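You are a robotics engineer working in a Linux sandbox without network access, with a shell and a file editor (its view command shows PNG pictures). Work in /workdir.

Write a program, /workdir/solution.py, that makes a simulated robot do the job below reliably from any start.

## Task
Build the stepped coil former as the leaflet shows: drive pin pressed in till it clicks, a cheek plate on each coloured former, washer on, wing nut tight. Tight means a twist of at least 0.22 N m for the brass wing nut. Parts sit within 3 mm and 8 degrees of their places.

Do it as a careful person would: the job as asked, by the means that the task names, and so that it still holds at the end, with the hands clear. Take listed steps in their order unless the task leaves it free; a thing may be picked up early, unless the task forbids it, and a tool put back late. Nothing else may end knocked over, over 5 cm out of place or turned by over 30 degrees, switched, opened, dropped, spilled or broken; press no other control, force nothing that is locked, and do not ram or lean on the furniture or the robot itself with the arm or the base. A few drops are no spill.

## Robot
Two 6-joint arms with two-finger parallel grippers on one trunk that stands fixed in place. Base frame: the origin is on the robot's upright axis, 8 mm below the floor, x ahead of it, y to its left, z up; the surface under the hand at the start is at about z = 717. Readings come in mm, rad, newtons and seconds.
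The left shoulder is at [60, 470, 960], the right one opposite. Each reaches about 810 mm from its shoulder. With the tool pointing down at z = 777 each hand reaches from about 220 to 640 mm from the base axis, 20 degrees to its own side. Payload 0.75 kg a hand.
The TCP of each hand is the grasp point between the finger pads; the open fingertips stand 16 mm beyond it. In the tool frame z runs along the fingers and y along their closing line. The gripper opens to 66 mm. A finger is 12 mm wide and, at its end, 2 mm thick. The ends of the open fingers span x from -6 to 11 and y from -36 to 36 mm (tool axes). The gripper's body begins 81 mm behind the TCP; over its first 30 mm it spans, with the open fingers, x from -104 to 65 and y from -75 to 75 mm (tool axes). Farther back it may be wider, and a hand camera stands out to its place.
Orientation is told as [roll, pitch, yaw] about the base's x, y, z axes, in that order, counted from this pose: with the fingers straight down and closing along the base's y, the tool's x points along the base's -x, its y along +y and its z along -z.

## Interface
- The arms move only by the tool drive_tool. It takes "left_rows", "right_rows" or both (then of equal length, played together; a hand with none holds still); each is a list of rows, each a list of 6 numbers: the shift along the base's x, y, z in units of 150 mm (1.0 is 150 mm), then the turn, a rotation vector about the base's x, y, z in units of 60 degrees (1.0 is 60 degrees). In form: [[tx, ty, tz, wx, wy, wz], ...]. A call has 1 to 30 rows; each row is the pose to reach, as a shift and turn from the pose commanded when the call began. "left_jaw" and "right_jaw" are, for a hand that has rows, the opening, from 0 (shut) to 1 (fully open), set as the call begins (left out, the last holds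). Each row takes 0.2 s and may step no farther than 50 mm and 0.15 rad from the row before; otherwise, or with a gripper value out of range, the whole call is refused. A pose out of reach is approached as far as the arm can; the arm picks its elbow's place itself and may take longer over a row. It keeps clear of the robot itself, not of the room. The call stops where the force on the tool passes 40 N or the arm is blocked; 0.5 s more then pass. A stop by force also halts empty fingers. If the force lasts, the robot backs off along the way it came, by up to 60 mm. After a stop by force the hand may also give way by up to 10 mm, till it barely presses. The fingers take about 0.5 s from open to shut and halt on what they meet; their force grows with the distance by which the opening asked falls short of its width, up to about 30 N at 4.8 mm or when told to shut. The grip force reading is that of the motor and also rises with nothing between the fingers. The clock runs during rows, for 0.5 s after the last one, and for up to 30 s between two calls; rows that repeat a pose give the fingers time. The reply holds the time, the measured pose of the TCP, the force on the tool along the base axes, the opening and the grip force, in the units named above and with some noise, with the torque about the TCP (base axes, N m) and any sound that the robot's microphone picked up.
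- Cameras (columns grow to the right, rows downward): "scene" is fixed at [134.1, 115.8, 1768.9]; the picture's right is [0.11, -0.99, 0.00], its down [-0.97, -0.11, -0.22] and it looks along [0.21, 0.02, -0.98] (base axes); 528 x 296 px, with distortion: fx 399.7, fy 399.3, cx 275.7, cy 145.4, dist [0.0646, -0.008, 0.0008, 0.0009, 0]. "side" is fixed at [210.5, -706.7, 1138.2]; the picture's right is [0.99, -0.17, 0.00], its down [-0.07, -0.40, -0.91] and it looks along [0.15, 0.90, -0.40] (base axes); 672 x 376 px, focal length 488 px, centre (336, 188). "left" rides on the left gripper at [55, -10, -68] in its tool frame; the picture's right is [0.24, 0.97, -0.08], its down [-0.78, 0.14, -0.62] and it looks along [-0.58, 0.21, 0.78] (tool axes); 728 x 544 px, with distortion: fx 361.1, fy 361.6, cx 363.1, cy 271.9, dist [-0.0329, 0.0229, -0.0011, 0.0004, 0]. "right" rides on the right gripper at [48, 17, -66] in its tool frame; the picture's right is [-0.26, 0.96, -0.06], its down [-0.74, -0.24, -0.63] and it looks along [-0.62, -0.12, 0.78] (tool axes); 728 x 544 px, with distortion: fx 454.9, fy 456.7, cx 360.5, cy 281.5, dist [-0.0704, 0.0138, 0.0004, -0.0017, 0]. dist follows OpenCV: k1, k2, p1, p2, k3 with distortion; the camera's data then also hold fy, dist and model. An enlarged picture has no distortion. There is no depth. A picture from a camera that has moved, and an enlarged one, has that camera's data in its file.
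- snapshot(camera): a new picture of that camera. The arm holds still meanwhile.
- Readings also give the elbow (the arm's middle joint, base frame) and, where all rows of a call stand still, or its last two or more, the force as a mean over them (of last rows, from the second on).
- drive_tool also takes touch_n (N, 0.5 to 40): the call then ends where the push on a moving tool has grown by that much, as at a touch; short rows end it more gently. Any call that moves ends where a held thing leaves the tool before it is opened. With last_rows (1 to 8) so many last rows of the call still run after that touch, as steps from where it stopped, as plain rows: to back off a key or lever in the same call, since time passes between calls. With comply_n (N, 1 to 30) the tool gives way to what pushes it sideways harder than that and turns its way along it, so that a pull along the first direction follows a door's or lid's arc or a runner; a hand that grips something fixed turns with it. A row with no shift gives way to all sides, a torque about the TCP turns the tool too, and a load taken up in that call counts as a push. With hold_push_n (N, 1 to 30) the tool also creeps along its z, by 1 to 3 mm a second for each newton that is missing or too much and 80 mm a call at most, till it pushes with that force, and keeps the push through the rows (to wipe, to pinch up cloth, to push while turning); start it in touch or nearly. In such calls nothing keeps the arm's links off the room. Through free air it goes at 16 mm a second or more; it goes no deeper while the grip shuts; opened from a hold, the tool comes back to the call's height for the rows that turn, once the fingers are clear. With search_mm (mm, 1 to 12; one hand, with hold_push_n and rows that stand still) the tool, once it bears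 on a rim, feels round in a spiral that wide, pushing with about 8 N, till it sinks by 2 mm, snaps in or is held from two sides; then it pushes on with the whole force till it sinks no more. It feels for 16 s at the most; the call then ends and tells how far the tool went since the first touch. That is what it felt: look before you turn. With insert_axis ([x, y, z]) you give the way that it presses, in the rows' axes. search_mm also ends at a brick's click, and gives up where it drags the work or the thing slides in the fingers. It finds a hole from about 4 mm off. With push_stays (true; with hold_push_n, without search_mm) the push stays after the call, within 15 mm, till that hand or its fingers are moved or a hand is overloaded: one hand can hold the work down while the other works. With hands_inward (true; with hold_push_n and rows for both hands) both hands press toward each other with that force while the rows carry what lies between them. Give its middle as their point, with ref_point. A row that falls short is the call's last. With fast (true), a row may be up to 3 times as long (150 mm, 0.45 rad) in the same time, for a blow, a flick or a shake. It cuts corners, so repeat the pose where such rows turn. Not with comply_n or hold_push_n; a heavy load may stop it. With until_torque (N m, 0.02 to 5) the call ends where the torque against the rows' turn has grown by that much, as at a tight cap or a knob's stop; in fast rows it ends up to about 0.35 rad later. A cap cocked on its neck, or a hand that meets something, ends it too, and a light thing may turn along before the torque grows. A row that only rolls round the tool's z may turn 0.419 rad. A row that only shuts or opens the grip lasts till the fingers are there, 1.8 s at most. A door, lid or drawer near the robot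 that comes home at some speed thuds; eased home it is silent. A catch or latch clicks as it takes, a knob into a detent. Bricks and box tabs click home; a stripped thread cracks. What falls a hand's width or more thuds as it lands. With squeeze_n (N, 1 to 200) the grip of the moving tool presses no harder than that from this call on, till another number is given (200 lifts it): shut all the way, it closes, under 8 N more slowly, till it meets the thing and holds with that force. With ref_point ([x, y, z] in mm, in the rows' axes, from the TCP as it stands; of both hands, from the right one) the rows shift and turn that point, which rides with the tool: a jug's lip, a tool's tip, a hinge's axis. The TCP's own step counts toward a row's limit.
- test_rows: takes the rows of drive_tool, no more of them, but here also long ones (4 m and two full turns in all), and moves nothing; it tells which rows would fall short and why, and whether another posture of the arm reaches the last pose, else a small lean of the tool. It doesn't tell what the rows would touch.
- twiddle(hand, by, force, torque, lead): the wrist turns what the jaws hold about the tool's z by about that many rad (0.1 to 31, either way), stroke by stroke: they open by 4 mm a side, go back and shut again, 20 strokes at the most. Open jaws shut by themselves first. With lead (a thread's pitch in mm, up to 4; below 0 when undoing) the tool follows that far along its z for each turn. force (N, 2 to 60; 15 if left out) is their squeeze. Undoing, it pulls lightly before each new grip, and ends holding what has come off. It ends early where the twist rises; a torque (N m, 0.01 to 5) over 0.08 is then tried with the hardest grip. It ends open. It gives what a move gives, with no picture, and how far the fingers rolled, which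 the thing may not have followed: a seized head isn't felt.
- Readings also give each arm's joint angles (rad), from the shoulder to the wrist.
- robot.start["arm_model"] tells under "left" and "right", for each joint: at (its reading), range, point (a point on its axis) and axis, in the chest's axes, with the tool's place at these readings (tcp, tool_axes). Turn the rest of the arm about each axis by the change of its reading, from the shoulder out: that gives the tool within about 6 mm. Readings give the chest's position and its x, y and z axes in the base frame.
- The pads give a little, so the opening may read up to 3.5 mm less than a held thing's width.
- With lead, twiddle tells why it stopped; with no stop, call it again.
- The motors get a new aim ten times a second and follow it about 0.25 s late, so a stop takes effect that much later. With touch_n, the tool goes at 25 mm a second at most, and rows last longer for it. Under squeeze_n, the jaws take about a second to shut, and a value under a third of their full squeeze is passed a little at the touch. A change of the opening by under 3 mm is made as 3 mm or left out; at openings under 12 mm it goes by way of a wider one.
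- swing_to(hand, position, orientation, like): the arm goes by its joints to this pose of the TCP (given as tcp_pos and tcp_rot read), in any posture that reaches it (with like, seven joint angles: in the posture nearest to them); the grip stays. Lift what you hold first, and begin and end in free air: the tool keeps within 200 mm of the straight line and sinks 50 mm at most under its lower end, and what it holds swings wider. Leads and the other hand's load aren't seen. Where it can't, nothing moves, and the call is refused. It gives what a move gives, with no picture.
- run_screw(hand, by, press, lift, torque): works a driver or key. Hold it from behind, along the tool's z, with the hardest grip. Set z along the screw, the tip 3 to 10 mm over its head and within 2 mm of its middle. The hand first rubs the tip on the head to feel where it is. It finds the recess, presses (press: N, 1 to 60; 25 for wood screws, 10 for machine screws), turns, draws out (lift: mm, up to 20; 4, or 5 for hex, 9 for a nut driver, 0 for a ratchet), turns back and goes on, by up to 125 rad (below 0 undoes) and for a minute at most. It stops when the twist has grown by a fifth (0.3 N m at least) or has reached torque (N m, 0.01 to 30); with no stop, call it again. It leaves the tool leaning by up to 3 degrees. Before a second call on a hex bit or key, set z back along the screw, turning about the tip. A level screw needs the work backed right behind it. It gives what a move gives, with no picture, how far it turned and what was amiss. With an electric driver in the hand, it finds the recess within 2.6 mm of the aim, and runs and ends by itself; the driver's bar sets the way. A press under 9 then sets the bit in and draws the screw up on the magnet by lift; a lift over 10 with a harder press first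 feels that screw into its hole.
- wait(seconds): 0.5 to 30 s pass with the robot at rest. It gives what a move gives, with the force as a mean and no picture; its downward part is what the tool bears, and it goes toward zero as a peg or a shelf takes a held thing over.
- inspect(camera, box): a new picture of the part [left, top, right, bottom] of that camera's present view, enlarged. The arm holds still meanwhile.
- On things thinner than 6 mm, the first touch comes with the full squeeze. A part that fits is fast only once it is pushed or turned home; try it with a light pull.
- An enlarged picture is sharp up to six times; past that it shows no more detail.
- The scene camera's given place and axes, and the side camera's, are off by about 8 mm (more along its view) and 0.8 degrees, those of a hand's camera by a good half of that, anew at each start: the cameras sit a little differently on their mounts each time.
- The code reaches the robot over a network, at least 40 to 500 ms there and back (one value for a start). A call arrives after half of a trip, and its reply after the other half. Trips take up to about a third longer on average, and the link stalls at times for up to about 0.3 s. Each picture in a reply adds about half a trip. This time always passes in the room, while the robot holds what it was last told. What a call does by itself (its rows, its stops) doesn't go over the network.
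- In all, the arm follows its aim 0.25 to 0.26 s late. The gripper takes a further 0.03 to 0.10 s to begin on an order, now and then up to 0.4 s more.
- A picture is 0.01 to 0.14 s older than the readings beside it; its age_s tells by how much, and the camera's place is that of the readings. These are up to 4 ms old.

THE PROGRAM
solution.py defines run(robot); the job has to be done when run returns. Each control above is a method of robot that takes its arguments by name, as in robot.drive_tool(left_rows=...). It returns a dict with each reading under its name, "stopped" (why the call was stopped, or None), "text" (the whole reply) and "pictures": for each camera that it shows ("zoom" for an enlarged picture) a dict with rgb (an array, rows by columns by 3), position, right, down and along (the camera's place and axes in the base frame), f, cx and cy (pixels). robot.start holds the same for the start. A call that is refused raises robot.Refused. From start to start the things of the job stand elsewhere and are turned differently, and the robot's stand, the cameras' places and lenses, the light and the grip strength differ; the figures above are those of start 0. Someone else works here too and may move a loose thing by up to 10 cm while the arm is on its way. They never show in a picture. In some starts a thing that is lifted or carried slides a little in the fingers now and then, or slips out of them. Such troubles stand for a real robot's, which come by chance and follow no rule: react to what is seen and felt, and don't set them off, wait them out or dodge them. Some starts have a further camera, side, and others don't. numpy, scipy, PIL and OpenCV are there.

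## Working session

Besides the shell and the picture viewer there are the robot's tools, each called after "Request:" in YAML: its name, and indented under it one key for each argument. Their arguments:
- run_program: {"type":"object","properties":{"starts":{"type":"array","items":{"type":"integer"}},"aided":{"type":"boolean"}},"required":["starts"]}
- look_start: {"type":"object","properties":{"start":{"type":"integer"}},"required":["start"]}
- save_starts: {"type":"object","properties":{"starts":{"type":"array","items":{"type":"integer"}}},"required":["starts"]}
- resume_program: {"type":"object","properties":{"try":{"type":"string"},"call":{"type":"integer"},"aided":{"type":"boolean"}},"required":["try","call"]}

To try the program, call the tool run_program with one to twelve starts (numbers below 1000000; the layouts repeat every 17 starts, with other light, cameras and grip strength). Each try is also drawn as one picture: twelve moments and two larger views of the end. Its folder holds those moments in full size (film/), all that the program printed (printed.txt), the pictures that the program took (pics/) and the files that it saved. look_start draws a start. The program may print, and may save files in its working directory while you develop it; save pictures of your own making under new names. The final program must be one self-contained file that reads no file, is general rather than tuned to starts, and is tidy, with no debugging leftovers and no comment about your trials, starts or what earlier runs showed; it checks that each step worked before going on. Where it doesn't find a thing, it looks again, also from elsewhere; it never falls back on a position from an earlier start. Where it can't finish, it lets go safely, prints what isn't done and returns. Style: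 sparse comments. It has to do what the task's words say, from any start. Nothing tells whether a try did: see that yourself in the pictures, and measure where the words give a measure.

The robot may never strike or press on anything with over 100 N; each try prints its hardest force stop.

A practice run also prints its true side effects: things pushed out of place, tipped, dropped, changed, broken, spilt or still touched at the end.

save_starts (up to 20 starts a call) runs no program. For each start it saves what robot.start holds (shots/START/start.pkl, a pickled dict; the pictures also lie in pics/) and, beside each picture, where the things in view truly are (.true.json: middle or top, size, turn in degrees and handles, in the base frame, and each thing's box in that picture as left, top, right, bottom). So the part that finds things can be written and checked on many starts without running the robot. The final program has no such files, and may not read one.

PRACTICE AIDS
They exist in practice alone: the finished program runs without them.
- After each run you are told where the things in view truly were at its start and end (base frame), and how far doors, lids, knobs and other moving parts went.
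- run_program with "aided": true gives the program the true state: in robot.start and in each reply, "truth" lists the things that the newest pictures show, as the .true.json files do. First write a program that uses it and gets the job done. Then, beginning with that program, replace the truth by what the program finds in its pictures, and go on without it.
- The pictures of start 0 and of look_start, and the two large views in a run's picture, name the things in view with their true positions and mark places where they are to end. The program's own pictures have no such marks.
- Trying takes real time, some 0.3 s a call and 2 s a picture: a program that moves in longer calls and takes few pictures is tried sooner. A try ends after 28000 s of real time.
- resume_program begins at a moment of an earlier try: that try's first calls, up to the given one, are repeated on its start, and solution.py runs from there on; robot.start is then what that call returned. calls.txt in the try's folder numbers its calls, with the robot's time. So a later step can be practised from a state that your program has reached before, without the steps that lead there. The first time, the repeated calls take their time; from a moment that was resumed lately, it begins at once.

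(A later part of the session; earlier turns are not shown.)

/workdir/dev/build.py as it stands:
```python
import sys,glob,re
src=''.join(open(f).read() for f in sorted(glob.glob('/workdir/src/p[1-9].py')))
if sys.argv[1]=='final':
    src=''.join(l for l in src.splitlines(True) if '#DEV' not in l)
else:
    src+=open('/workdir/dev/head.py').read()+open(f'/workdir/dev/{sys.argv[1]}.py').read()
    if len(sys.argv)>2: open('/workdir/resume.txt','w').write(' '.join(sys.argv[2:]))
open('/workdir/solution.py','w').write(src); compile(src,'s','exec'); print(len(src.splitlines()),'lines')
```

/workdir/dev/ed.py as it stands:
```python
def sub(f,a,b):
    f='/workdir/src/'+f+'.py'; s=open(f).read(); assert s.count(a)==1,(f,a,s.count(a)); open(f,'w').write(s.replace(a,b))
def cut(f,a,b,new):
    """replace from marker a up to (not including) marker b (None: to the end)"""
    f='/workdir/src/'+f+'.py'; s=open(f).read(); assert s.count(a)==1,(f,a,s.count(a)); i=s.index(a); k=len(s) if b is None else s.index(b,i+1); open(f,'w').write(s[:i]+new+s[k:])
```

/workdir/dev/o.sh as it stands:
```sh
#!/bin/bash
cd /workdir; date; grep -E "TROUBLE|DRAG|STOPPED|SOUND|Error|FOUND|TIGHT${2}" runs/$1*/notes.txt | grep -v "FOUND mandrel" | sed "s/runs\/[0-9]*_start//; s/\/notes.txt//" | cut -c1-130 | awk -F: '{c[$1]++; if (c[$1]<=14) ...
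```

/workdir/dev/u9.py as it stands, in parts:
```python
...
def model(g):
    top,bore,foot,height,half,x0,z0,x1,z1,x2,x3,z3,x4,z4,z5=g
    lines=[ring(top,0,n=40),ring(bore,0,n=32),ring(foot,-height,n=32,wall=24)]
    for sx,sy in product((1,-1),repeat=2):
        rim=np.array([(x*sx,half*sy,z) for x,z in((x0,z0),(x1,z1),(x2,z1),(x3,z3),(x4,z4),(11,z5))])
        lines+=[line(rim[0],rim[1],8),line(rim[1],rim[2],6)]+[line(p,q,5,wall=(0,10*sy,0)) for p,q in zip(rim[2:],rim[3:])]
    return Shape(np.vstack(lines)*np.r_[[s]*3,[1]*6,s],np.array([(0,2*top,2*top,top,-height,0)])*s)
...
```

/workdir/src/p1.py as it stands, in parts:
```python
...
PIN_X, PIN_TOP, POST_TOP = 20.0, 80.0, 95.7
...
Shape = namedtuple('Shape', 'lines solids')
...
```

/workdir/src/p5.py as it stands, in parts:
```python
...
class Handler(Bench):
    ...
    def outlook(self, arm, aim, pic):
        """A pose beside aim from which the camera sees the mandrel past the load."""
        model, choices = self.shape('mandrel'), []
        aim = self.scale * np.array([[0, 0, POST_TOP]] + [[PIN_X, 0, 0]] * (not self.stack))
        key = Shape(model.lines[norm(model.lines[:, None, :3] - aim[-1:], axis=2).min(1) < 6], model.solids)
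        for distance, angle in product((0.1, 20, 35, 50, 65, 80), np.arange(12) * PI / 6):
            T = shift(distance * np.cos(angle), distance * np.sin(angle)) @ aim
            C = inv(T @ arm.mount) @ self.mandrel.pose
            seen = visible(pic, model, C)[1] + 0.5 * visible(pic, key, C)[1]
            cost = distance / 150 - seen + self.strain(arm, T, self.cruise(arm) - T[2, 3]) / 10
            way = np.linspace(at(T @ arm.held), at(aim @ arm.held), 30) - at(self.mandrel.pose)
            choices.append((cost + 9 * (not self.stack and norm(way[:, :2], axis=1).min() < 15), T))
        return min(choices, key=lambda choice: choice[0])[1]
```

Request:
run_program:
  starts: [2,38,43,44,45,46,47,48]

```text
start 2: the program ran to its end; ended at 192 s after 70 calls; force stops 0; side effects: none; picture: runs/034_start2/film.png
truly, at the start (base frame, mm): mandrel foot middle [431.0, 135.0, 766.0], turned -161.0 degrees; white former middle [309.0, -35.0, 721.0], turned -101.0 degrees; brown cheek plate middle [435.0, 495.0, 726.0], turned -8.0 degrees; blue former middle [425.0, -35.0, 721.0], turned 23.0 degrees; brown cheek plate middle [423.0, 411.0, 726.0], turned -8.0 degrees; green former middle [322.0, -131.0, 721.0], turned 87.0 degrees; brown cheek plate middle [411.0, 327.0, 726.0], turned -8.0 degrees; yellow former middle [360.0, -225.0, 721.0], turned -3.0 degrees; brown cheek plate middle [317.0, 515.0, 726.0], turned -5.0 degrees; red former middle [379.0, -111.0, 721.0], turned -122.0 degrees; brown cheek plate middle [304.0, 431.0, 726.0], turned 157.0 degrees; wide washer middle [293.0, 342.0, 726.0], turned -89.0 degrees; drive pin middle [308.0, -202.0, 759.0], turned 127.0 degrees; brass wing nut middle [280.0, -209.0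, 725.0], turned 79.0 degrees; former board middle [344.0, -108.0, 722.0], turned -97.0 degrees; cheek board middle [365.0, 419.0, 716.0], turned -98.0 degrees
truly, at the end (base frame, mm): mandrel foot middle [431.0, 135.0, 766.0], turned -161.0 degrees; white former middle [309.0, -35.0, 721.0], turned -101.0 degrees; brown cheek plate middle [435.0, 495.0, 726.0], turned -8.0 degrees; blue former middle [425.0, -35.0, 721.0], turned 23.0 degrees; brown cheek plate middle [423.0, 411.0, 726.0], turned -8.0 degrees; green former middle [321.0, -131.0, 721.0], turned 85.0 degrees; brown cheek plate middle [411.0, 327.0, 726.0], turned -8.0 degrees; yellow former middle [360.0, -225.0, 721.0], turned -3.0 degrees; brown cheek plate middle [317.0, 515.0, 726.0], turned -5.0 degrees; red former middle [379.0, -110.0, 721.0], turned -122.0 degrees; brown cheek plate middle [304.0, 431.0, 726.0], turned 157.0 degrees; wide washer middle [293.0, 342.0, 726.0], turned -89.0 degrees; drive pin middle [355.0, -151.0, 718.0], turned -176.0 degrees; brass wing nut middle [280.0, -209.0, 725.0], turned 79.0 degrees; cheek board middle [365.0, 419.0, 716.0], turned -98.0 degrees; copper wire middle [665.0, 484.0, 716.0]
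e(arm)
                              ~~~~~~~~~~~^^^^^
  File "solution.py", line 1467, in engage
    self.go(arm, self.outlook(arm, course.hand(60 if kind == 'pin' else 15), pic))
                 ~~~~~~~~~~~~^^^^^^^^^^^^^^^^^^^^^^^^^^^^^^^^^^^^^^^^^^^^^^^^^^^^
  File "solution.py", line 1244, in outlook
    T = shift(distance * np.cos(angle), distance * np.sin(angle)) @ aim
        ~~~~~~~~~~~~~~~~~~~~~~~~~~~~~~~~~~~~~~~~~~~~~~~~~~~~~~~~~~^~~~~
ValueError: matmul: Input operand 1 has a mismatch in its core dimension 0, with gufunc signature (n?,k),(k,m?)->(n?,m?) (size 2 is different from 4)

start 38: the program ran to its end; ended at 201 s after 74 calls; force stops 0; side effects: none; picture: runs/034_start38/film.png
truly, at the start (base frame, mm): mandrel foot middle [371.0, 167.0, 769.0], turned -147.0 degrees; white former middle [397.0, -6.0, 721.0], turned -172.0 degrees; brown cheek plate middle [348.0, 529.0, 724.0], turned 6.0 degrees; blue former middle [298.0, -30.0, 721.0], turned 135.0 degrees; brown cheek plate middle [357.0, 445.0, 724.0], turned 6.0 degrees; green former middle [329.0, -105.0, 721.0], turned 157.0 degrees; brown cheek plate middle [366.0, 361.0, 724.0], turned 6.0 degrees; yellow former middle [424.0, -209.0, 721.0], turned -78.0 degrees; brown cheek plate middle [231.0, 518.0, 724.0], turned -169.0 degrees; red former middle [429.0, -73.0, 721.0], turned 153.0 degrees; brown cheek plate middle [243.0, 436.0, 724.0], turned -179.0 degrees; wide washer middle [248.0, 348.0, 723.0], turned -84.0 degrees; drive pin middle [370.0, -203.0, 761.0], turned 128.0 degrees; brass wing nut middle [309.0, -185.0, 726.0], turned 114.0 degrees; former board middle [378.0, -88.0, 722.0], turned -74.0 degrees; cheek board middle [299.0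, 439.0, 714.0], turned -84.0 degrees
truly, at the end (base frame, mm): mandrel foot middle [371.0, 167.0, 769.0], turned -147.0 degrees; white former middle [397.0, -6.0, 721.0], turned -172.0 degrees; brown cheek plate middle [348.0, 529.0, 724.0], turned 6.0 degrees; blue former middle [298.0, -30.0, 721.0], turned 135.0 degrees; brown cheek plate middle [357.0, 445.0, 724.0], turned 6.0 degrees; green former middle [329.0, -105.0, 721.0], turned 157.0 degrees; brown cheek plate middle [366.0, 361.0, 724.0], turned 6.0 degrees; yellow former middle [424.0, -209.0, 721.0], turned -78.0 degrees; brown cheek plate middle [231.0, 518.0, 724.0], turned -169.0 degrees; red former middle [429.0, -73.0, 721.0], turned 153.0 degrees; brown cheek plate middle [243.0, 436.0, 724.0], turned -179.0 degrees; wide washer middle [248.0, 348.0, 723.0], turned -84.0 degrees; drive pin middle [345.0, -207.0, 761.0], turned -45.0 degrees; brass wing nut middle [309.0, -185.0, 726.0], turned 114.0 degrees; cheek board middle [299.0, 439.0, 714.0], turned -84.0 degrees; copper wire middle [569.0, 582.0, 715.0]
e(arm)
                              ~~~~~~~~~~~^^^^^
  File "solution.py", line 1467, in engage
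    self.go(arm, self.outlook(arm, course.hand(60 if kind == 'pin' else 15), pic))
                 ~~~~~~~~~~~~^^^^^^^^^^^^^^^^^^^^^^^^^^^^^^^^^^^^^^^^^^^^^^^^^^^^
  File "solution.py", line 1244, in outlook
    T = shift(distance * np.cos(angle), distance * np.sin(angle)) @ aim
        ~~~~~~~~~~~~~~~~~~~~~~~~~~~~~~~~~~~~~~~~~~~~~~~~~~~~~~~~~~^~~~~
ValueError: matmul: Input operand 1 has a mismatch in its core dimension 0, with gufunc signature (n?,k),(k,m?)->(n?,m?) (size 2 is different from 4)

start 43: the program ran to its end; ended at 190 s after 73 calls; force stops 0; side effects: none; picture: runs/034_start43/film.png
truly, at the start (base frame, mm): mandrel foot middle [435.0, 139.0, 764.0], turned 73.0 degrees; white former middle [429.0, -15.0, 717.0], turned -117.0 degrees; brown cheek plate middle [459.0, 524.0, 721.0], turned -12.0 degrees; blue former middle [318.0, 35.0, 717.0], turned -25.0 degrees; brown cheek plate middle [442.0, 442.0, 721.0], turned -12.0 degrees; green former middle [302.0, -44.0, 717.0], turned -13.0 degrees; brown cheek plate middle [425.0, 360.0, 721.0], turned -12.0 degrees; yellow former middle [346.0, -204.0, 717.0], turned 83.0 degrees; brown cheek plate middle [346.0, 548.0, 721.0], turned -12.0 degrees; red former middle [389.0, -91.0, 717.0], turned 96.0 degrees; brown cheek plate middle [329.0, 463.0, 721.0], turned 168.0 degrees; wide washer middle [309.0, 380.0, 721.0], turned -87.0 degrees; drive pin middle [292.0, -139.0, 757.0], turned 37.0 degrees; brass wing nut middle [259.0, -156.0, 722.0], turned 62.0 degrees; cheek board middle [385.0, 454.0, 711.0], turned -102.0 degrees; former board middle [353.0, -73.0, 718.0], turned -98.0 degrees
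truly, at the end (base frame, mm): mandrel foot middle [435.0, 139.0, 764.0], turned 73.0 degrees; white former middle [429.0, -15.0, 717.0], turned -117.0 degrees; brown cheek plate middle [459.0, 524.0, 721.0], turned -12.0 degrees; blue former middle [319.0, 36.0, 717.0], turned -26.0 degrees; brown cheek plate middle [442.0, 442.0, 721.0], turned -12.0 degrees; green former middle [302.0, -44.0, 717.0], turned -13.0 degrees; brown cheek plate middle [425.0, 360.0, 721.0], turned -12.0 degrees; yellow former middle [346.0, -204.0, 717.0], turned 83.0 degrees; brown cheek plate middle [346.0, 548.0, 721.0], turned -12.0 degrees; red former middle [389.0, -91.0, 717.0], turned 96.0 degrees; brown cheek plate middle [329.0, 463.0, 721.0], turned 168.0 degrees; wide washer middle [309.0, 380.0, 721.0], turned -87.0 degrees; drive pin middle [344.0, 24.0, 725.0], turned -31.0 degrees; brass wing nut middle [259.0, -156.0, 722.0], turned 62.0 degrees; cheek board middle [385.0, 454.0, 711.0], turned -102.0 degrees; copper wire middle [675.0, 514.0, 711.0]
e(arm)
                              ~~~~~~~~~~~^^^^^
  File "solution.py", line 1467, in engage
    self.go(arm, self.outlook(arm, course.hand(60 if kind == 'pin' else 15), pic))
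                 ~~~~~~~~~~~~^^^^^^^^^^^^^^^^^^^^^^^^^^^^^^^^^^^^^^^^^^^^^^^^^^^^
  File "solution.py", line 1244, in outlook
    T = shift(distance * np.cos(angle), distance * np.sin(angle)) @ aim
        ~~~~~~~~~~~~~~~~~~~~~~~~~~~~~~~~~~~~~~~~~~~~~~~~~~~~~~~~~~^~~~~
ValueError: matmul: Input operand 1 has a mismatch in its core dimension 0, with gufunc signature (n?,k),(k,m?)->(n?,m?) (size 2 is different from 4)

start 44: the program ran to its end; ended at 191 s after 70 calls; force stops 0; side effects: none; picture: runs/034_start44/film.png
truly, at the start (base frame, mm): mandrel foot middle [343.0, 194.0, 761.0], turned 127.0 degrees; white former middle [300.0, 43.0, 715.0], turned -175.0 degrees; brown cheek plate middle [360.0, 573.0, 720.0], turned -2.0 degrees; blue former middle [405.0, 39.0, 715.0], turned 145.0 degrees; brown cheek plate middle [357.0, 485.0, 720.0], turned -2.0 degrees; green former middle [342.0, -31.0, 715.0], turned 143.0 degrees; brown cheek plate middle [354.0, 398.0, 720.0], turned -2.0 degrees; yellow former middle [354.0, -125.0, 715.0], turned -75.0 degrees; brown cheek plate middle [232.0, 577.0, 720.0], turned -2.0 degrees; red former middle [406.0, -91.0, 715.0], turned -159.0 degrees; brown cheek plate middle [229.0, 495.0, 720.0], turned 173.0 degrees; wide washer middle [227.0, 402.0, 720.0], turned -111.0 degrees; drive pin middle [323.0, -147.0, 754.0], turned 40.0 degrees; brass wing nut middle [260.0, -98.0, 719.0], turned 119.0 degrees; former board middle [351.0, -38.0, 715.0], turned -91.0 degrees; cheek board middle [293.0, 487.0, 710.0], turned -92.0 degrees
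truly, at the end (base frame, mm): mandrel foot middle [343.0, 194.0, 761.0], turned 127.0 degrees; white former middle [300.0, 43.0, 715.0], turned -175.0 degrees; brown cheek plate middle [360.0, 573.0, 720.0], turned -2.0 degrees; blue former middle [405.0, 39.0, 715.0], turned 145.0 degrees; brown cheek plate middle [357.0, 485.0, 720.0], turned -2.0 degrees; green former middle [344.0, -30.0, 715.0], turned 141.0 degrees; brown cheek plate middle [354.0, 398.0, 720.0], turned -2.0 degrees; yellow former middle [354.0, -125.0, 715.0], turned -75.0 degrees; brown cheek plate middle [232.0, 577.0, 720.0], turned -2.0 degrees; red former middle [406.0, -91.0, 715.0], turned -159.0 degrees; brown cheek plate middle [229.0, 495.0, 720.0], turned 173.0 degrees; wide washer middle [227.0, 402.0, 720.0], turned -111.0 degrees; drive pin middle [333.0, -3.0, 723.0], turned -80.0 degrees; brass wing nut middle [260.0, -98.0, 719.0], turned 119.0 degrees; cheek board middle [293.0, 487.0, 710.0], turned -92.0 degrees; copper wire middle [560.0, 628.0, 709.0]
e(arm)
                              ~~~~~~~~~~~^^^^^
  File "solution.py", line 1467, in engage
    self.go(arm, self.outlook(arm, course.hand(60 if kind == 'pin' else 15), pic))
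                 ~~~~~~~~~~~~^^^^^^^^^^^^^^^^^^^^^^^^^^^^^^^^^^^^^^^^^^^^^^^^^^^^
  File "solution.py", line 1244, in outlook
    T = shift(distance * np.cos(angle), distance * np.sin(angle)) @ aim
        ~~~~~~~~~~~~~~~~~~~~~~~~~~~~~~~~~~~~~~~~~~~~~~~~~~~~~~~~~~^~~~~
ValueError: matmul: Input operand 1 has a mismatch in its core dimension 0, with gufunc signature (n?,k),(k,m?)->(n?,m?) (size 2 is different from 4)

start 45: the program ran to its end; ended at 195 s after 72 calls; force stops 0; side effects: none; picture: runs/034_start45/film.png
truly, at the start (base frame, mm): mandrel foot middle [448.0, 113.0, 778.0], turned -85.0 degrees; white former middle [321.0, -18.0, 731.0], turned -37.0 degrees; brown cheek plate middle [452.0, 461.0, 735.0], turned -9.0 degrees; blue former middle [296.0, -71.0, 731.0], turned 150.0 degrees; brown cheek plate middle [437.0, 367.0, 735.0], turned -9.0 degrees; green former middle [417.0, -15.0, 731.0], turned 150.0 degrees; brown cheek plate middle [423.0, 273.0, 735.0], turned -9.0 degrees; yellow former middle [419.0, -82.0, 731.0], turned 113.0 degrees; brown cheek plate middle [330.0, 479.0, 735.0], turned -9.0 degrees; red former middle [326.0, -250.0, 728.0], turned -72.0 degrees; brown cheek plate middle [315.0, 385.0, 735.0], turned -9.0 degrees; wide washer middle [301.0, 291.0, 734.0], turned -101.0 degrees; drive pin middle [283.0, -191.0, 771.0], turned -14.0 degrees; brass wing nut middle [332.0, -137.0, 736.0], turned -143.0 degrees; former board middle [350.0, -103.0, 732.0], turned -104.0 degrees; cheek board middle [376.0, 376.0, 725.0], turned -99.0 degrees
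truly, at the end (base frame, mm): mandrel foot middle [448.0, 113.0, 778.0], turned -85.0 degrees; white former middle [321.0, -18.0, 731.0], turned -37.0 degrees; brown cheek plate middle [452.0, 461.0, 735.0], turned -9.0 degrees; blue former middle [296.0, -71.0, 731.0], turned 150.0 degrees; brown cheek plate middle [437.0, 367.0, 735.0], turned -9.0 degrees; green former middle [417.0, -15.0, 731.0], turned 150.0 degrees; brown cheek plate middle [423.0, 273.0, 735.0], turned -9.0 degrees; yellow former middle [419.0, -82.0, 731.0], turned 113.0 degrees; brown cheek plate middle [330.0, 479.0, 735.0], turned -9.0 degrees; red former middle [326.0, -250.0, 728.0], turned -72.0 degrees; brown cheek plate middle [315.0, 385.0, 735.0], turned -9.0 degrees; wide washer middle [301.0, 291.0, 734.0], turned -101.0 degrees; drive pin middle [332.0, -188.0, 771.0], turned 155.0 degrees; brass wing nut middle [332.0, -137.0, 736.0], turned -143.0 degrees; cheek board middle [376.0, 376.0, 725.0], turned -99.0 degrees; copper wire middle [654.0, 510.0, 726.0]
e(arm)
                              ~~~~~~~~~~~^^^^^
  File "solution.py", line 1467, in engage
    self.go(arm, self.outlook(arm, course.hand(60 if kind == 'pin' else 15), pic))
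                 ~~~~~~~~~~~~^^^^^^^^^^^^^^^^^^^^^^^^^^^^^^^^^^^^^^^^^^^^^^^^^^^^
  File "solution.py", line 1244, in outlook
    T = shift(distance * np.cos(angle), distance * np.sin(angle)) @ aim
        ~~~~~~~~~~~~~~~~~~~~~~~~~~~~~~~~~~~~~~~~~~~~~~~~~~~~~~~~~~^~~~~
ValueError: matmul: Input operand 1 has a mismatch in its core dimension 0, with gufunc signature (n?,k),(k,m?)->(n?,m?) (size 2 is different from 4)

start 46: the program ran to its end; ended at 240 s after 95 calls; force stops 0; side effects: none; picture: runs/034_start46/film.png
truly, at the start (base frame, mm): mandrel foot middle [393.0, -32.0, 768.0], turned 160.0 degrees; white former middle [257.0, -185.0, 722.0], turned 176.0 degrees; brown cheek plate middle [438.0, 310.0, 727.0], turned -6.0 degrees; blue former middle [361.0, -333.0, 722.0], turned 6.0 degrees; brown cheek plate middle [428.0, 217.0, 727.0], turned -6.0 degrees; green former middle [356.0, -200.0, 722.0], turned -88.0 degrees; brown cheek plate middle [419.0, 125.0, 727.0], turned -6.0 degrees; yellow former middle [307.0, -390.0, 722.0], turned 174.0 degrees; brown cheek plate middle [303.0, 320.0, 727.0], turned -173.0 degrees; red former middle [390.0, -266.0, 722.0], turned 179.0 degrees; brown cheek plate middle [300.0, 233.0, 727.0], turned 176.0 degrees; wide washer middle [287.0, 139.0, 727.0], turned 66.0 degrees; drive pin middle [254.0, -350.0, 761.0], turned 163.0 degrees; brass wing nut middle [225.0, -355.0, 727.0], turned 146.0 degrees; former board middle [309.0, -272.0, 723.0], turned -94.0 degrees; cheek board middle [363.0, 224.0, 717.0], turned -96.0 degrees
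truly, at the end (base frame, mm): mandrel foot middle [343.0, -9.0, 768.0], turned 169.0 degrees; white former middle [257.0, -185.0, 722.0], turned 176.0 degrees; brown cheek plate middle [438.0, 310.0, 727.0], turned -6.0 degrees; blue former middle [361.0, -333.0, 722.0], turned 6.0 degrees; brown cheek plate middle [428.0, 217.0, 727.0], turned -6.0 degrees; green former middle [356.0, -200.0, 722.0], turned -88.0 degrees; brown cheek plate middle [419.0, 125.0, 727.0], turned -6.0 degrees; yellow former middle [307.0, -390.0, 722.0], turned 174.0 degrees; brown cheek plate middle [303.0, 320.0, 727.0], turned -173.0 degrees; red former middle [390.0, -266.0, 722.0], turned 179.0 degrees; brown cheek plate middle [300.0, 233.0, 727.0], turned 176.0 degrees; wide washer middle [287.0, 139.0, 727.0], turned 66.0 degrees; drive pin middle [325.0, -287.0, 725.0], turned 109.0 degrees; brass wing nut middle [225.0, -355.0, 727.0], turned 146.0 degrees; former board middle [309.0, -272.0, 723.0], turned -94.0 degrees; cheek board middle [363.0, 224.0, 717.0], turned -96.0 degrees
e(arm)
                              ~~~~~~~~~~~^^^^^
  File "solution.py", line 1467, in engage
    self.go(arm, self.outlook(arm, course.hand(60 if kind == 'pin' else 15), pic))
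                 ~~~~~~~~~~~~^^^^^^^^^^^^^^^^^^^^^^^^^^^^^^^^^^^^^^^^^^^^^^^^^^^^
  File "solution.py", line 1244, in outlook
    T = shift(distance * np.cos(angle), distance * np.sin(angle)) @ aim
        ~~~~~~~~~~~~~~~~~~~~~~~~~~~~~~~~~~~~~~~~~~~~~~~~~~~~~~~~~~^~~~~
ValueError: matmul: Input operand 1 has a mismatch in its core dimension 0, with gufunc signature (n?,k),(k,m?)->(n?,m?) (size 2 is different from 4)

start 47: the program ran to its end; ended at 201 s after 74 calls; force stops 0; side effects: none; picture: runs/034_start47/film.png
truly, at the start (base frame, mm): mandrel foot middle [371.0, 163.0, 775.0], turned 122.0 degrees; white former middle [327.0, 18.0, 728.0], turned -153.0 degrees; brown cheek plate middle [339.0, 535.0, 732.0], turned 5.0 degrees; blue former middle [449.0, 24.0, 728.0], turned -180.0 degrees; brown cheek plate middle [346.0, 450.0, 732.0], turned 5.0 degrees; green former middle [399.0, -210.0, 725.0], turned -161.0 degrees; brown cheek plate middle [353.0, 366.0, 732.0], turned 5.0 degrees; yellow former middle [412.0, -137.0, 728.0], turned 107.0 degrees; brown cheek plate middle [224.0, 527.0, 732.0], turned 12.0 degrees; red former middle [410.0, -78.0, 728.0], turned 179.0 degrees; brown cheek plate middle [231.0, 440.0, 732.0], turned -10.0 degrees; wide washer middle [233.0, 356.0, 732.0], turned -95.0 degrees; drive pin middle [339.0, -171.0, 768.0], turned -96.0 degrees; brass wing nut middle [330.0, -66.0, 733.0], turned 79.0 degrees; former board middle [373.0, -61.0, 729.0], turned -91.0 degrees; cheek board middle [286.0, 446.0, 723.0], turned -85.0 degrees
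truly, at the end (base frame, mm): mandrel foot middle [371.0, 163.0, 775.0], turned 122.0 degrees; white former middle [327.0, 18.0, 728.0], turned -153.0 degrees; brown cheek plate middle [339.0, 535.0, 732.0], turned 5.0 degrees; blue former middle [449.0, 24.0, 728.0], turned -180.0 degrees; brown cheek plate middle [346.0, 450.0, 732.0], turned 5.0 degrees; green former middle [399.0, -210.0, 725.0], turned -161.0 degrees; brown cheek plate middle [353.0, 366.0, 732.0], turned 5.0 degrees; yellow former middle [412.0, -137.0, 728.0], turned 107.0 degrees; brown cheek plate middle [224.0, 527.0, 732.0], turned 12.0 degrees; red former middle [410.0, -78.0, 728.0], turned 179.0 degrees; brown cheek plate middle [231.0, 440.0, 732.0], turned -10.0 degrees; wide washer middle [233.0, 356.0, 732.0], turned -95.0 degrees; drive pin middle [304.0, -67.0, 725.0], turned -150.0 degrees; brass wing nut middle [331.0, -66.0, 733.0], turned 82.0 degrees; cheek board middle [286.0, 446.0, 723.0], turned -85.0 degrees; copper wire middle [584.0, 590.0, 723.0]
e(arm)
                              ~~~~~~~~~~~^^^^^
  File "solution.py", line 1467, in engage
    self.go(arm, self.outlook(arm, course.hand(60 if kind == 'pin' else 15), pic))
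                 ~~~~~~~~~~~~^^^^^^^^^^^^^^^^^^^^^^^^^^^^^^^^^^^^^^^^^^^^^^^^^^^^
  File "solution.py", line 1244, in outlook
    T = shift(distance * np.cos(angle), distance * np.sin(angle)) @ aim
        ~~~~~~~~~~~~~~~~~~~~~~~~~~~~~~~~~~~~~~~~~~~~~~~~~~~~~~~~~~^~~~~
ValueError: matmul: Input operand 1 has a mismatch in its core dimension 0, with gufunc signature (n?,k),(k,m?)->(n?,m?) (size 2 is different from 4)

start 48: the program ran to its end; ended at 194 s after 75 calls; force stops 0; side effects: none; picture: runs/034_start48/film.png
truly, at the start (base frame, mm): mandrel foot middle [340.0, 129.0, 762.0], turned 4.0 degrees; white former middle [361.0, -6.0, 716.0], turned 139.0 degrees; brown cheek plate middle [357.0, 494.0, 721.0], turned 2.0 degrees; blue former middle [260.0, -25.0, 716.0], turned 55.0 degrees; brown cheek plate middle [360.0, 405.0, 721.0], turned 2.0 degrees; green former middle [287.0, -240.0, 714.0], turned 81.0 degrees; brown cheek plate middle [364.0, 317.0, 721.0], turned 2.0 degrees; yellow former middle [356.0, -238.0, 709.0], turned -175.0 degrees; brown cheek plate middle [241.0, 489.0, 721.0], turned -18.0 degrees; red former middle [346.0, -72.0, 716.0], turned -171.0 degrees; brown cheek plate middle [241.0, 402.0, 721.0], turned 167.0 degrees; wide washer middle [243.0, 312.0, 720.0], turned 73.0 degrees; drive pin middle [293.0, -194.0, 754.0], turned -105.0 degrees; brass wing nut middle [236.0, -196.0, 721.0], turned 82.0 degrees; former board middle [319.0, -97.0, 717.0], turned -88.0 degrees; cheek board middle [300.0, 403.0, 711.0], turned -88.0 degrees
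truly, at the end (base frame, mm): mandrel foot middle [340.0, 129.0, 762.0], turned 4.0 degrees; white former middle [361.0, -6.0, 716.0], turned 139.0 degrees; brown cheek plate middle [357.0, 494.0, 721.0], turned 2.0 degrees; blue former middle [260.0, -25.0, 716.0], turned 55.0 degrees; brown cheek plate middle [360.0, 405.0, 721.0], turned 2.0 degrees; green former middle [287.0, -240.0, 714.0], turned 81.0 degrees; brown cheek plate middle [364.0, 317.0, 721.0], turned 2.0 degrees; yellow former middle [356.0, -238.0, 709.0], turned -175.0 degrees; brown cheek plate middle [241.0, 489.0, 721.0], turned -18.0 degrees; red former middle [346.0, -72.0, 716.0], turned -171.0 degrees; brown cheek plate middle [241.0, 402.0, 721.0], turned 167.0 degrees; wide washer middle [243.0, 312.0, 720.0], turned 73.0 degrees; drive pin middle [334.0, -182.0, 754.0], turned -164.0 degrees; brass wing nut middle [236.0, -196.0, 721.0], turned 82.0 degrees; cheek board middle [300.0, 403.0, 711.0], turned -88.0 degrees; copper wire middle [570.0, 544.0, 712.0]
e(arm)
                              ~~~~~~~~~~~^^^^^
  File "solution.py", line 1467, in engage
    self.go(arm, self.outlook(arm, course.hand(60 if kind == 'pin' else 15), pic))
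                 ~~~~~~~~~~~~^^^^^^^^^^^^^^^^^^^^^^^^^^^^^^^^^^^^^^^^^^^^^^^^^^^^
  File "solution.py", line 1244, in outlook
    T = shift(distance * np.cos(angle), distance * np.sin(angle)) @ aim
        ~~~~~~~~~~~~~~~~~~~~~~~~~~~~~~~~~~~~~~~~~~~~~~~~~~~~~~~~~~^~~~~
ValueError: matmul: Input operand 1 has a mismatch in its core dimension 0, with gufunc signature (n?,k),(k,m?)->(n?,m?) (size 2 is different from 4)
```

```bash
cd /workdir && dev/o.sh 034
```

```text
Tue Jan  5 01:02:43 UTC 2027
2:ValueError: matmul: Input operand 1 has a mismatch in its core dimension 0, with gufunc signature (n?,k),(k,m?)->(n?,m?) (size 2
38:ValueError: matmul: Input operand 1 has a mismatch in its core dimension 0, with gufunc signature (n?,k),(k,m?)->(n?,m?) (size 
43:ValueError: matmul: Input operand 1 has a mismatch in its core dimension 0, with gufunc signature (n?,k),(k,m?)->(n?,m?) (size 
44:ValueError: matmul: Input operand 1 has a mismatch in its core dimension 0, with gufunc signature (n?,k),(k,m?)->(n?,m?) (size 
45:ValueError: matmul: Input operand 1 has a mismatch in its core dimension 0, with gufunc signature (n?,k),(k,m?)->(n?,m?) (size 
46:47 DRAG [-51.96  30.     0.  ] True
46:ValueError: matmul: Input operand 1 has a mismatch in its core dimension 0, with gufunc signature (n?,k),(k,m?)->(n?,m?) (size 
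47:ValueError: matmul: Input operand 1 has a mismatch in its core dimension 0, with gufunc signature (n?,k),(k,m?)->(n?,m?) (size 
48:51 FOUND nut [ 233.28 -194.12  722.12] 0.0 0.84
48:ValueError: matmul: Input operand 1 has a mismatch in its core dimension 0, with gufunc signature (n?,k),(k,m?)->(n?,m?) (size 
held pin 16 low [0.71 0.78 0.82 0.88 0.92] med 0.94
refresh mandrel 2 low [0.9  0.91] med 0.91
refresh pin 16 low [0.61 0.63 0.64 0.68 0.69] med 0.78
{}
{'pin': [0.81, 1.25, 2.44], 'former': [0.05, 0.98, 0.58]}
```

```bash
cd /workdir/dev && python3 - <<'E'
from ed import *
sub('p5','''        aim = self.scale * np.array([[0, 0, POST_TOP]] + [[PIN_X, 0, 0]] * (not self.stack))
        key = Shape(model.lines[norm(model.lines[:, None, :3] - aim[-1:], axis=2).min(1) < 6], model.solids)
''','''        mouth = self.scale * np.array([0, 0, POST_TOP] if self.stack else [PIN_X, 0, 0])
        key = Shape(model.lines[norm(model.lines[:, :3] - mouth, axis=1) < 6], model.solids)
''')
E
cd ..; python3 dev/build.py full && python3 dev/dry.py 2 && grep -E "TROUBLE|DRAG|Error|DONE|TIGHT" /tmp/notes.txt; grep -E "spot|table" runs/034*/notes.txt | sed "s/runs\/[0-9]*_start//; s/\/notes.txt//" | grep -v table | cut -c1-100; grep -c False runs/034*/notes.txt
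```

```text
1724 lines
DONE
2 [602] [960.7000000000012]
45 TROUBLE the drive pin has not clicked
597 TIGHT [0. 0. 0. 0. 1.]
598 DONE
2:45 spot block [ 306.24 -186.42  736.32] [0.92, 0.92, 0.92, 0.92, 0.92, 0.92]
2:45 spot nut [ 280.24 -209.29  726.96] [0.86, 0.86, 0.86, 0.86, 0.86, 0.86]
2:45 spot pin [ 307.77 -201.91  803.39] [0.83, 0.36]
2:45 spot washer [291.45 341.82 727.74] [1.0, 1.0, 1.0, 1.0, 1.0, 1.0]
38:48 spot block [ 378.77 -173.83  736.13] [0.93, 0.93, 0.93, 0.93, 0.93, 0.93]
38:48 spot nut [ 315.26 -179.74  726.2 ] [0.85, 0.85, 0.85, 0.85, 0.85, 0.85]
38:48 spot pin [ 376.45 -197.38  807.46] [0.75, 0.44, 0.32, 0.28, 0.23]
38:48 spot washer [247.86 353.06 723.27] [0.96, 0.96, 0.96, 0.96, 0.96, 0.96]
43:45 spot block [ 311.8  -151.84  732.17] [0.92, 0.92, 0.92, 0.92, 0.92, 0.92]
43:45 spot nut [ 259.64 -153.66  722.44] [0.83, 0.83, 0.83, 0.83, 0.83, 0.83]
43:45 spot pin [ 291.82 -136.31  802.85] [0.85, 0.62, 0.56, 0.33]
43:45 spot washer [305.82 382.48 722.07] [0.98, 0.98, 0.98, 0.98, 0.98, 0.98]
44:45 spot block [ 321.08 -120.68  729.79] [0.9, 0.9, 0.9, 0.9, 0.9, 0.9]
44:45 spot nut [260.2  -97.53 720.18] [0.83, 0.83, 0.83, 0.83, 0.83, 0.83]
44:45 spot pin [ 322.77 -145.6   799.53] [0.73, 0.27]
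44:45 spot washer [225.58 402.42 720.23] [0.96, 0.96, 0.95, 0.95, 0.95, 0.95]
45:46 spot block [ 298.1  -182.25  746.88] [0.94, 0.94, 0.94, 0.94, 0.94, 0.94]
45:46 spot nut [ 330.63 -140.11  737.03] [0.88, 0.88, 0.88, 0.88, 0.88, 0.88]
45:46 spot pin [ 280.92 -194.13  816.85] [0.84, 0.66, 0.39, 0.35, 0.3]
45:46 spot washer [305.71 288.74 735.52] [0.98, 0.98, 0.98, 0.98, 0.98, 0.98]
46:46 spot block [ 274.21 -350.54  737.73] [0.93, 0.93, 0.92, 0.92, 0.92, 0.92]
46:46 spot nut [ 223.78 -353.68  728.24] [0.83, 0.61, 0.56, 0.43, 0.39, 0.39]
46:46 spot pin [ 252.19 -347.69  806.15] [0.75, 0.33, 0.31]
46:46 spot washer [281.8  141.89 728.46] [0.99, 0.98, 0.98, 0.98, 0.98, 0.98]
46:71 spot mandrel [339.67  -5.85 736.48] [0.99, 0.99, 0.99, 0.99, 0.99, 0.99]
47:46 spot block [ 346.92 -147.51  743.93] [0.92, 0.92, 0.92, 0.92, 0.92, 0.92]
47:46 spot nut [334.16 -68.17 734.12] [0.87, 0.86, 0.86, 0.86, 0.86, 0.86]
47:46 spot pin [ 343.07 -172.48  813.1 ] [0.69, 0.38]
47:46 spot washer [237.67 353.89 733.31] [1.0, 1.0, 1.0, 1.0, 1.0, 1.0]
48:45 spot block [ 292.19 -176.3   731.65] [0.94, 0.94, 0.94, 0.94, 0.93, 0.93]
48:45 spot nut [ 233.12 -193.99  722.23] [0.69, 0.68, 0.67, 0.66, 0.52, 0.46]
48:45 spot pin [ 290.98 -191.21  798.3 ] [0.77, 0.35, 0.24]
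48:45 spot washer [235.2 314.5 721.4] [1.0, 1.0, 1.0, 1.0, 1.0, 1.0]
48:51 spot nut [ 233.28 -194.12  722.12] [0.84, 0.84, 0.73, 0.49, 0.47, 0.44]
runs/034_start2/notes.txt:0
runs/034_start38/notes.txt:0
runs/034_start43/notes.txt:0
runs/034_start44/notes.txt:0
runs/034_start45/notes.txt:0
runs/034_start46/notes.txt:0
runs/034_start47/notes.txt:0
runs/034_start48/notes.txt:1
```

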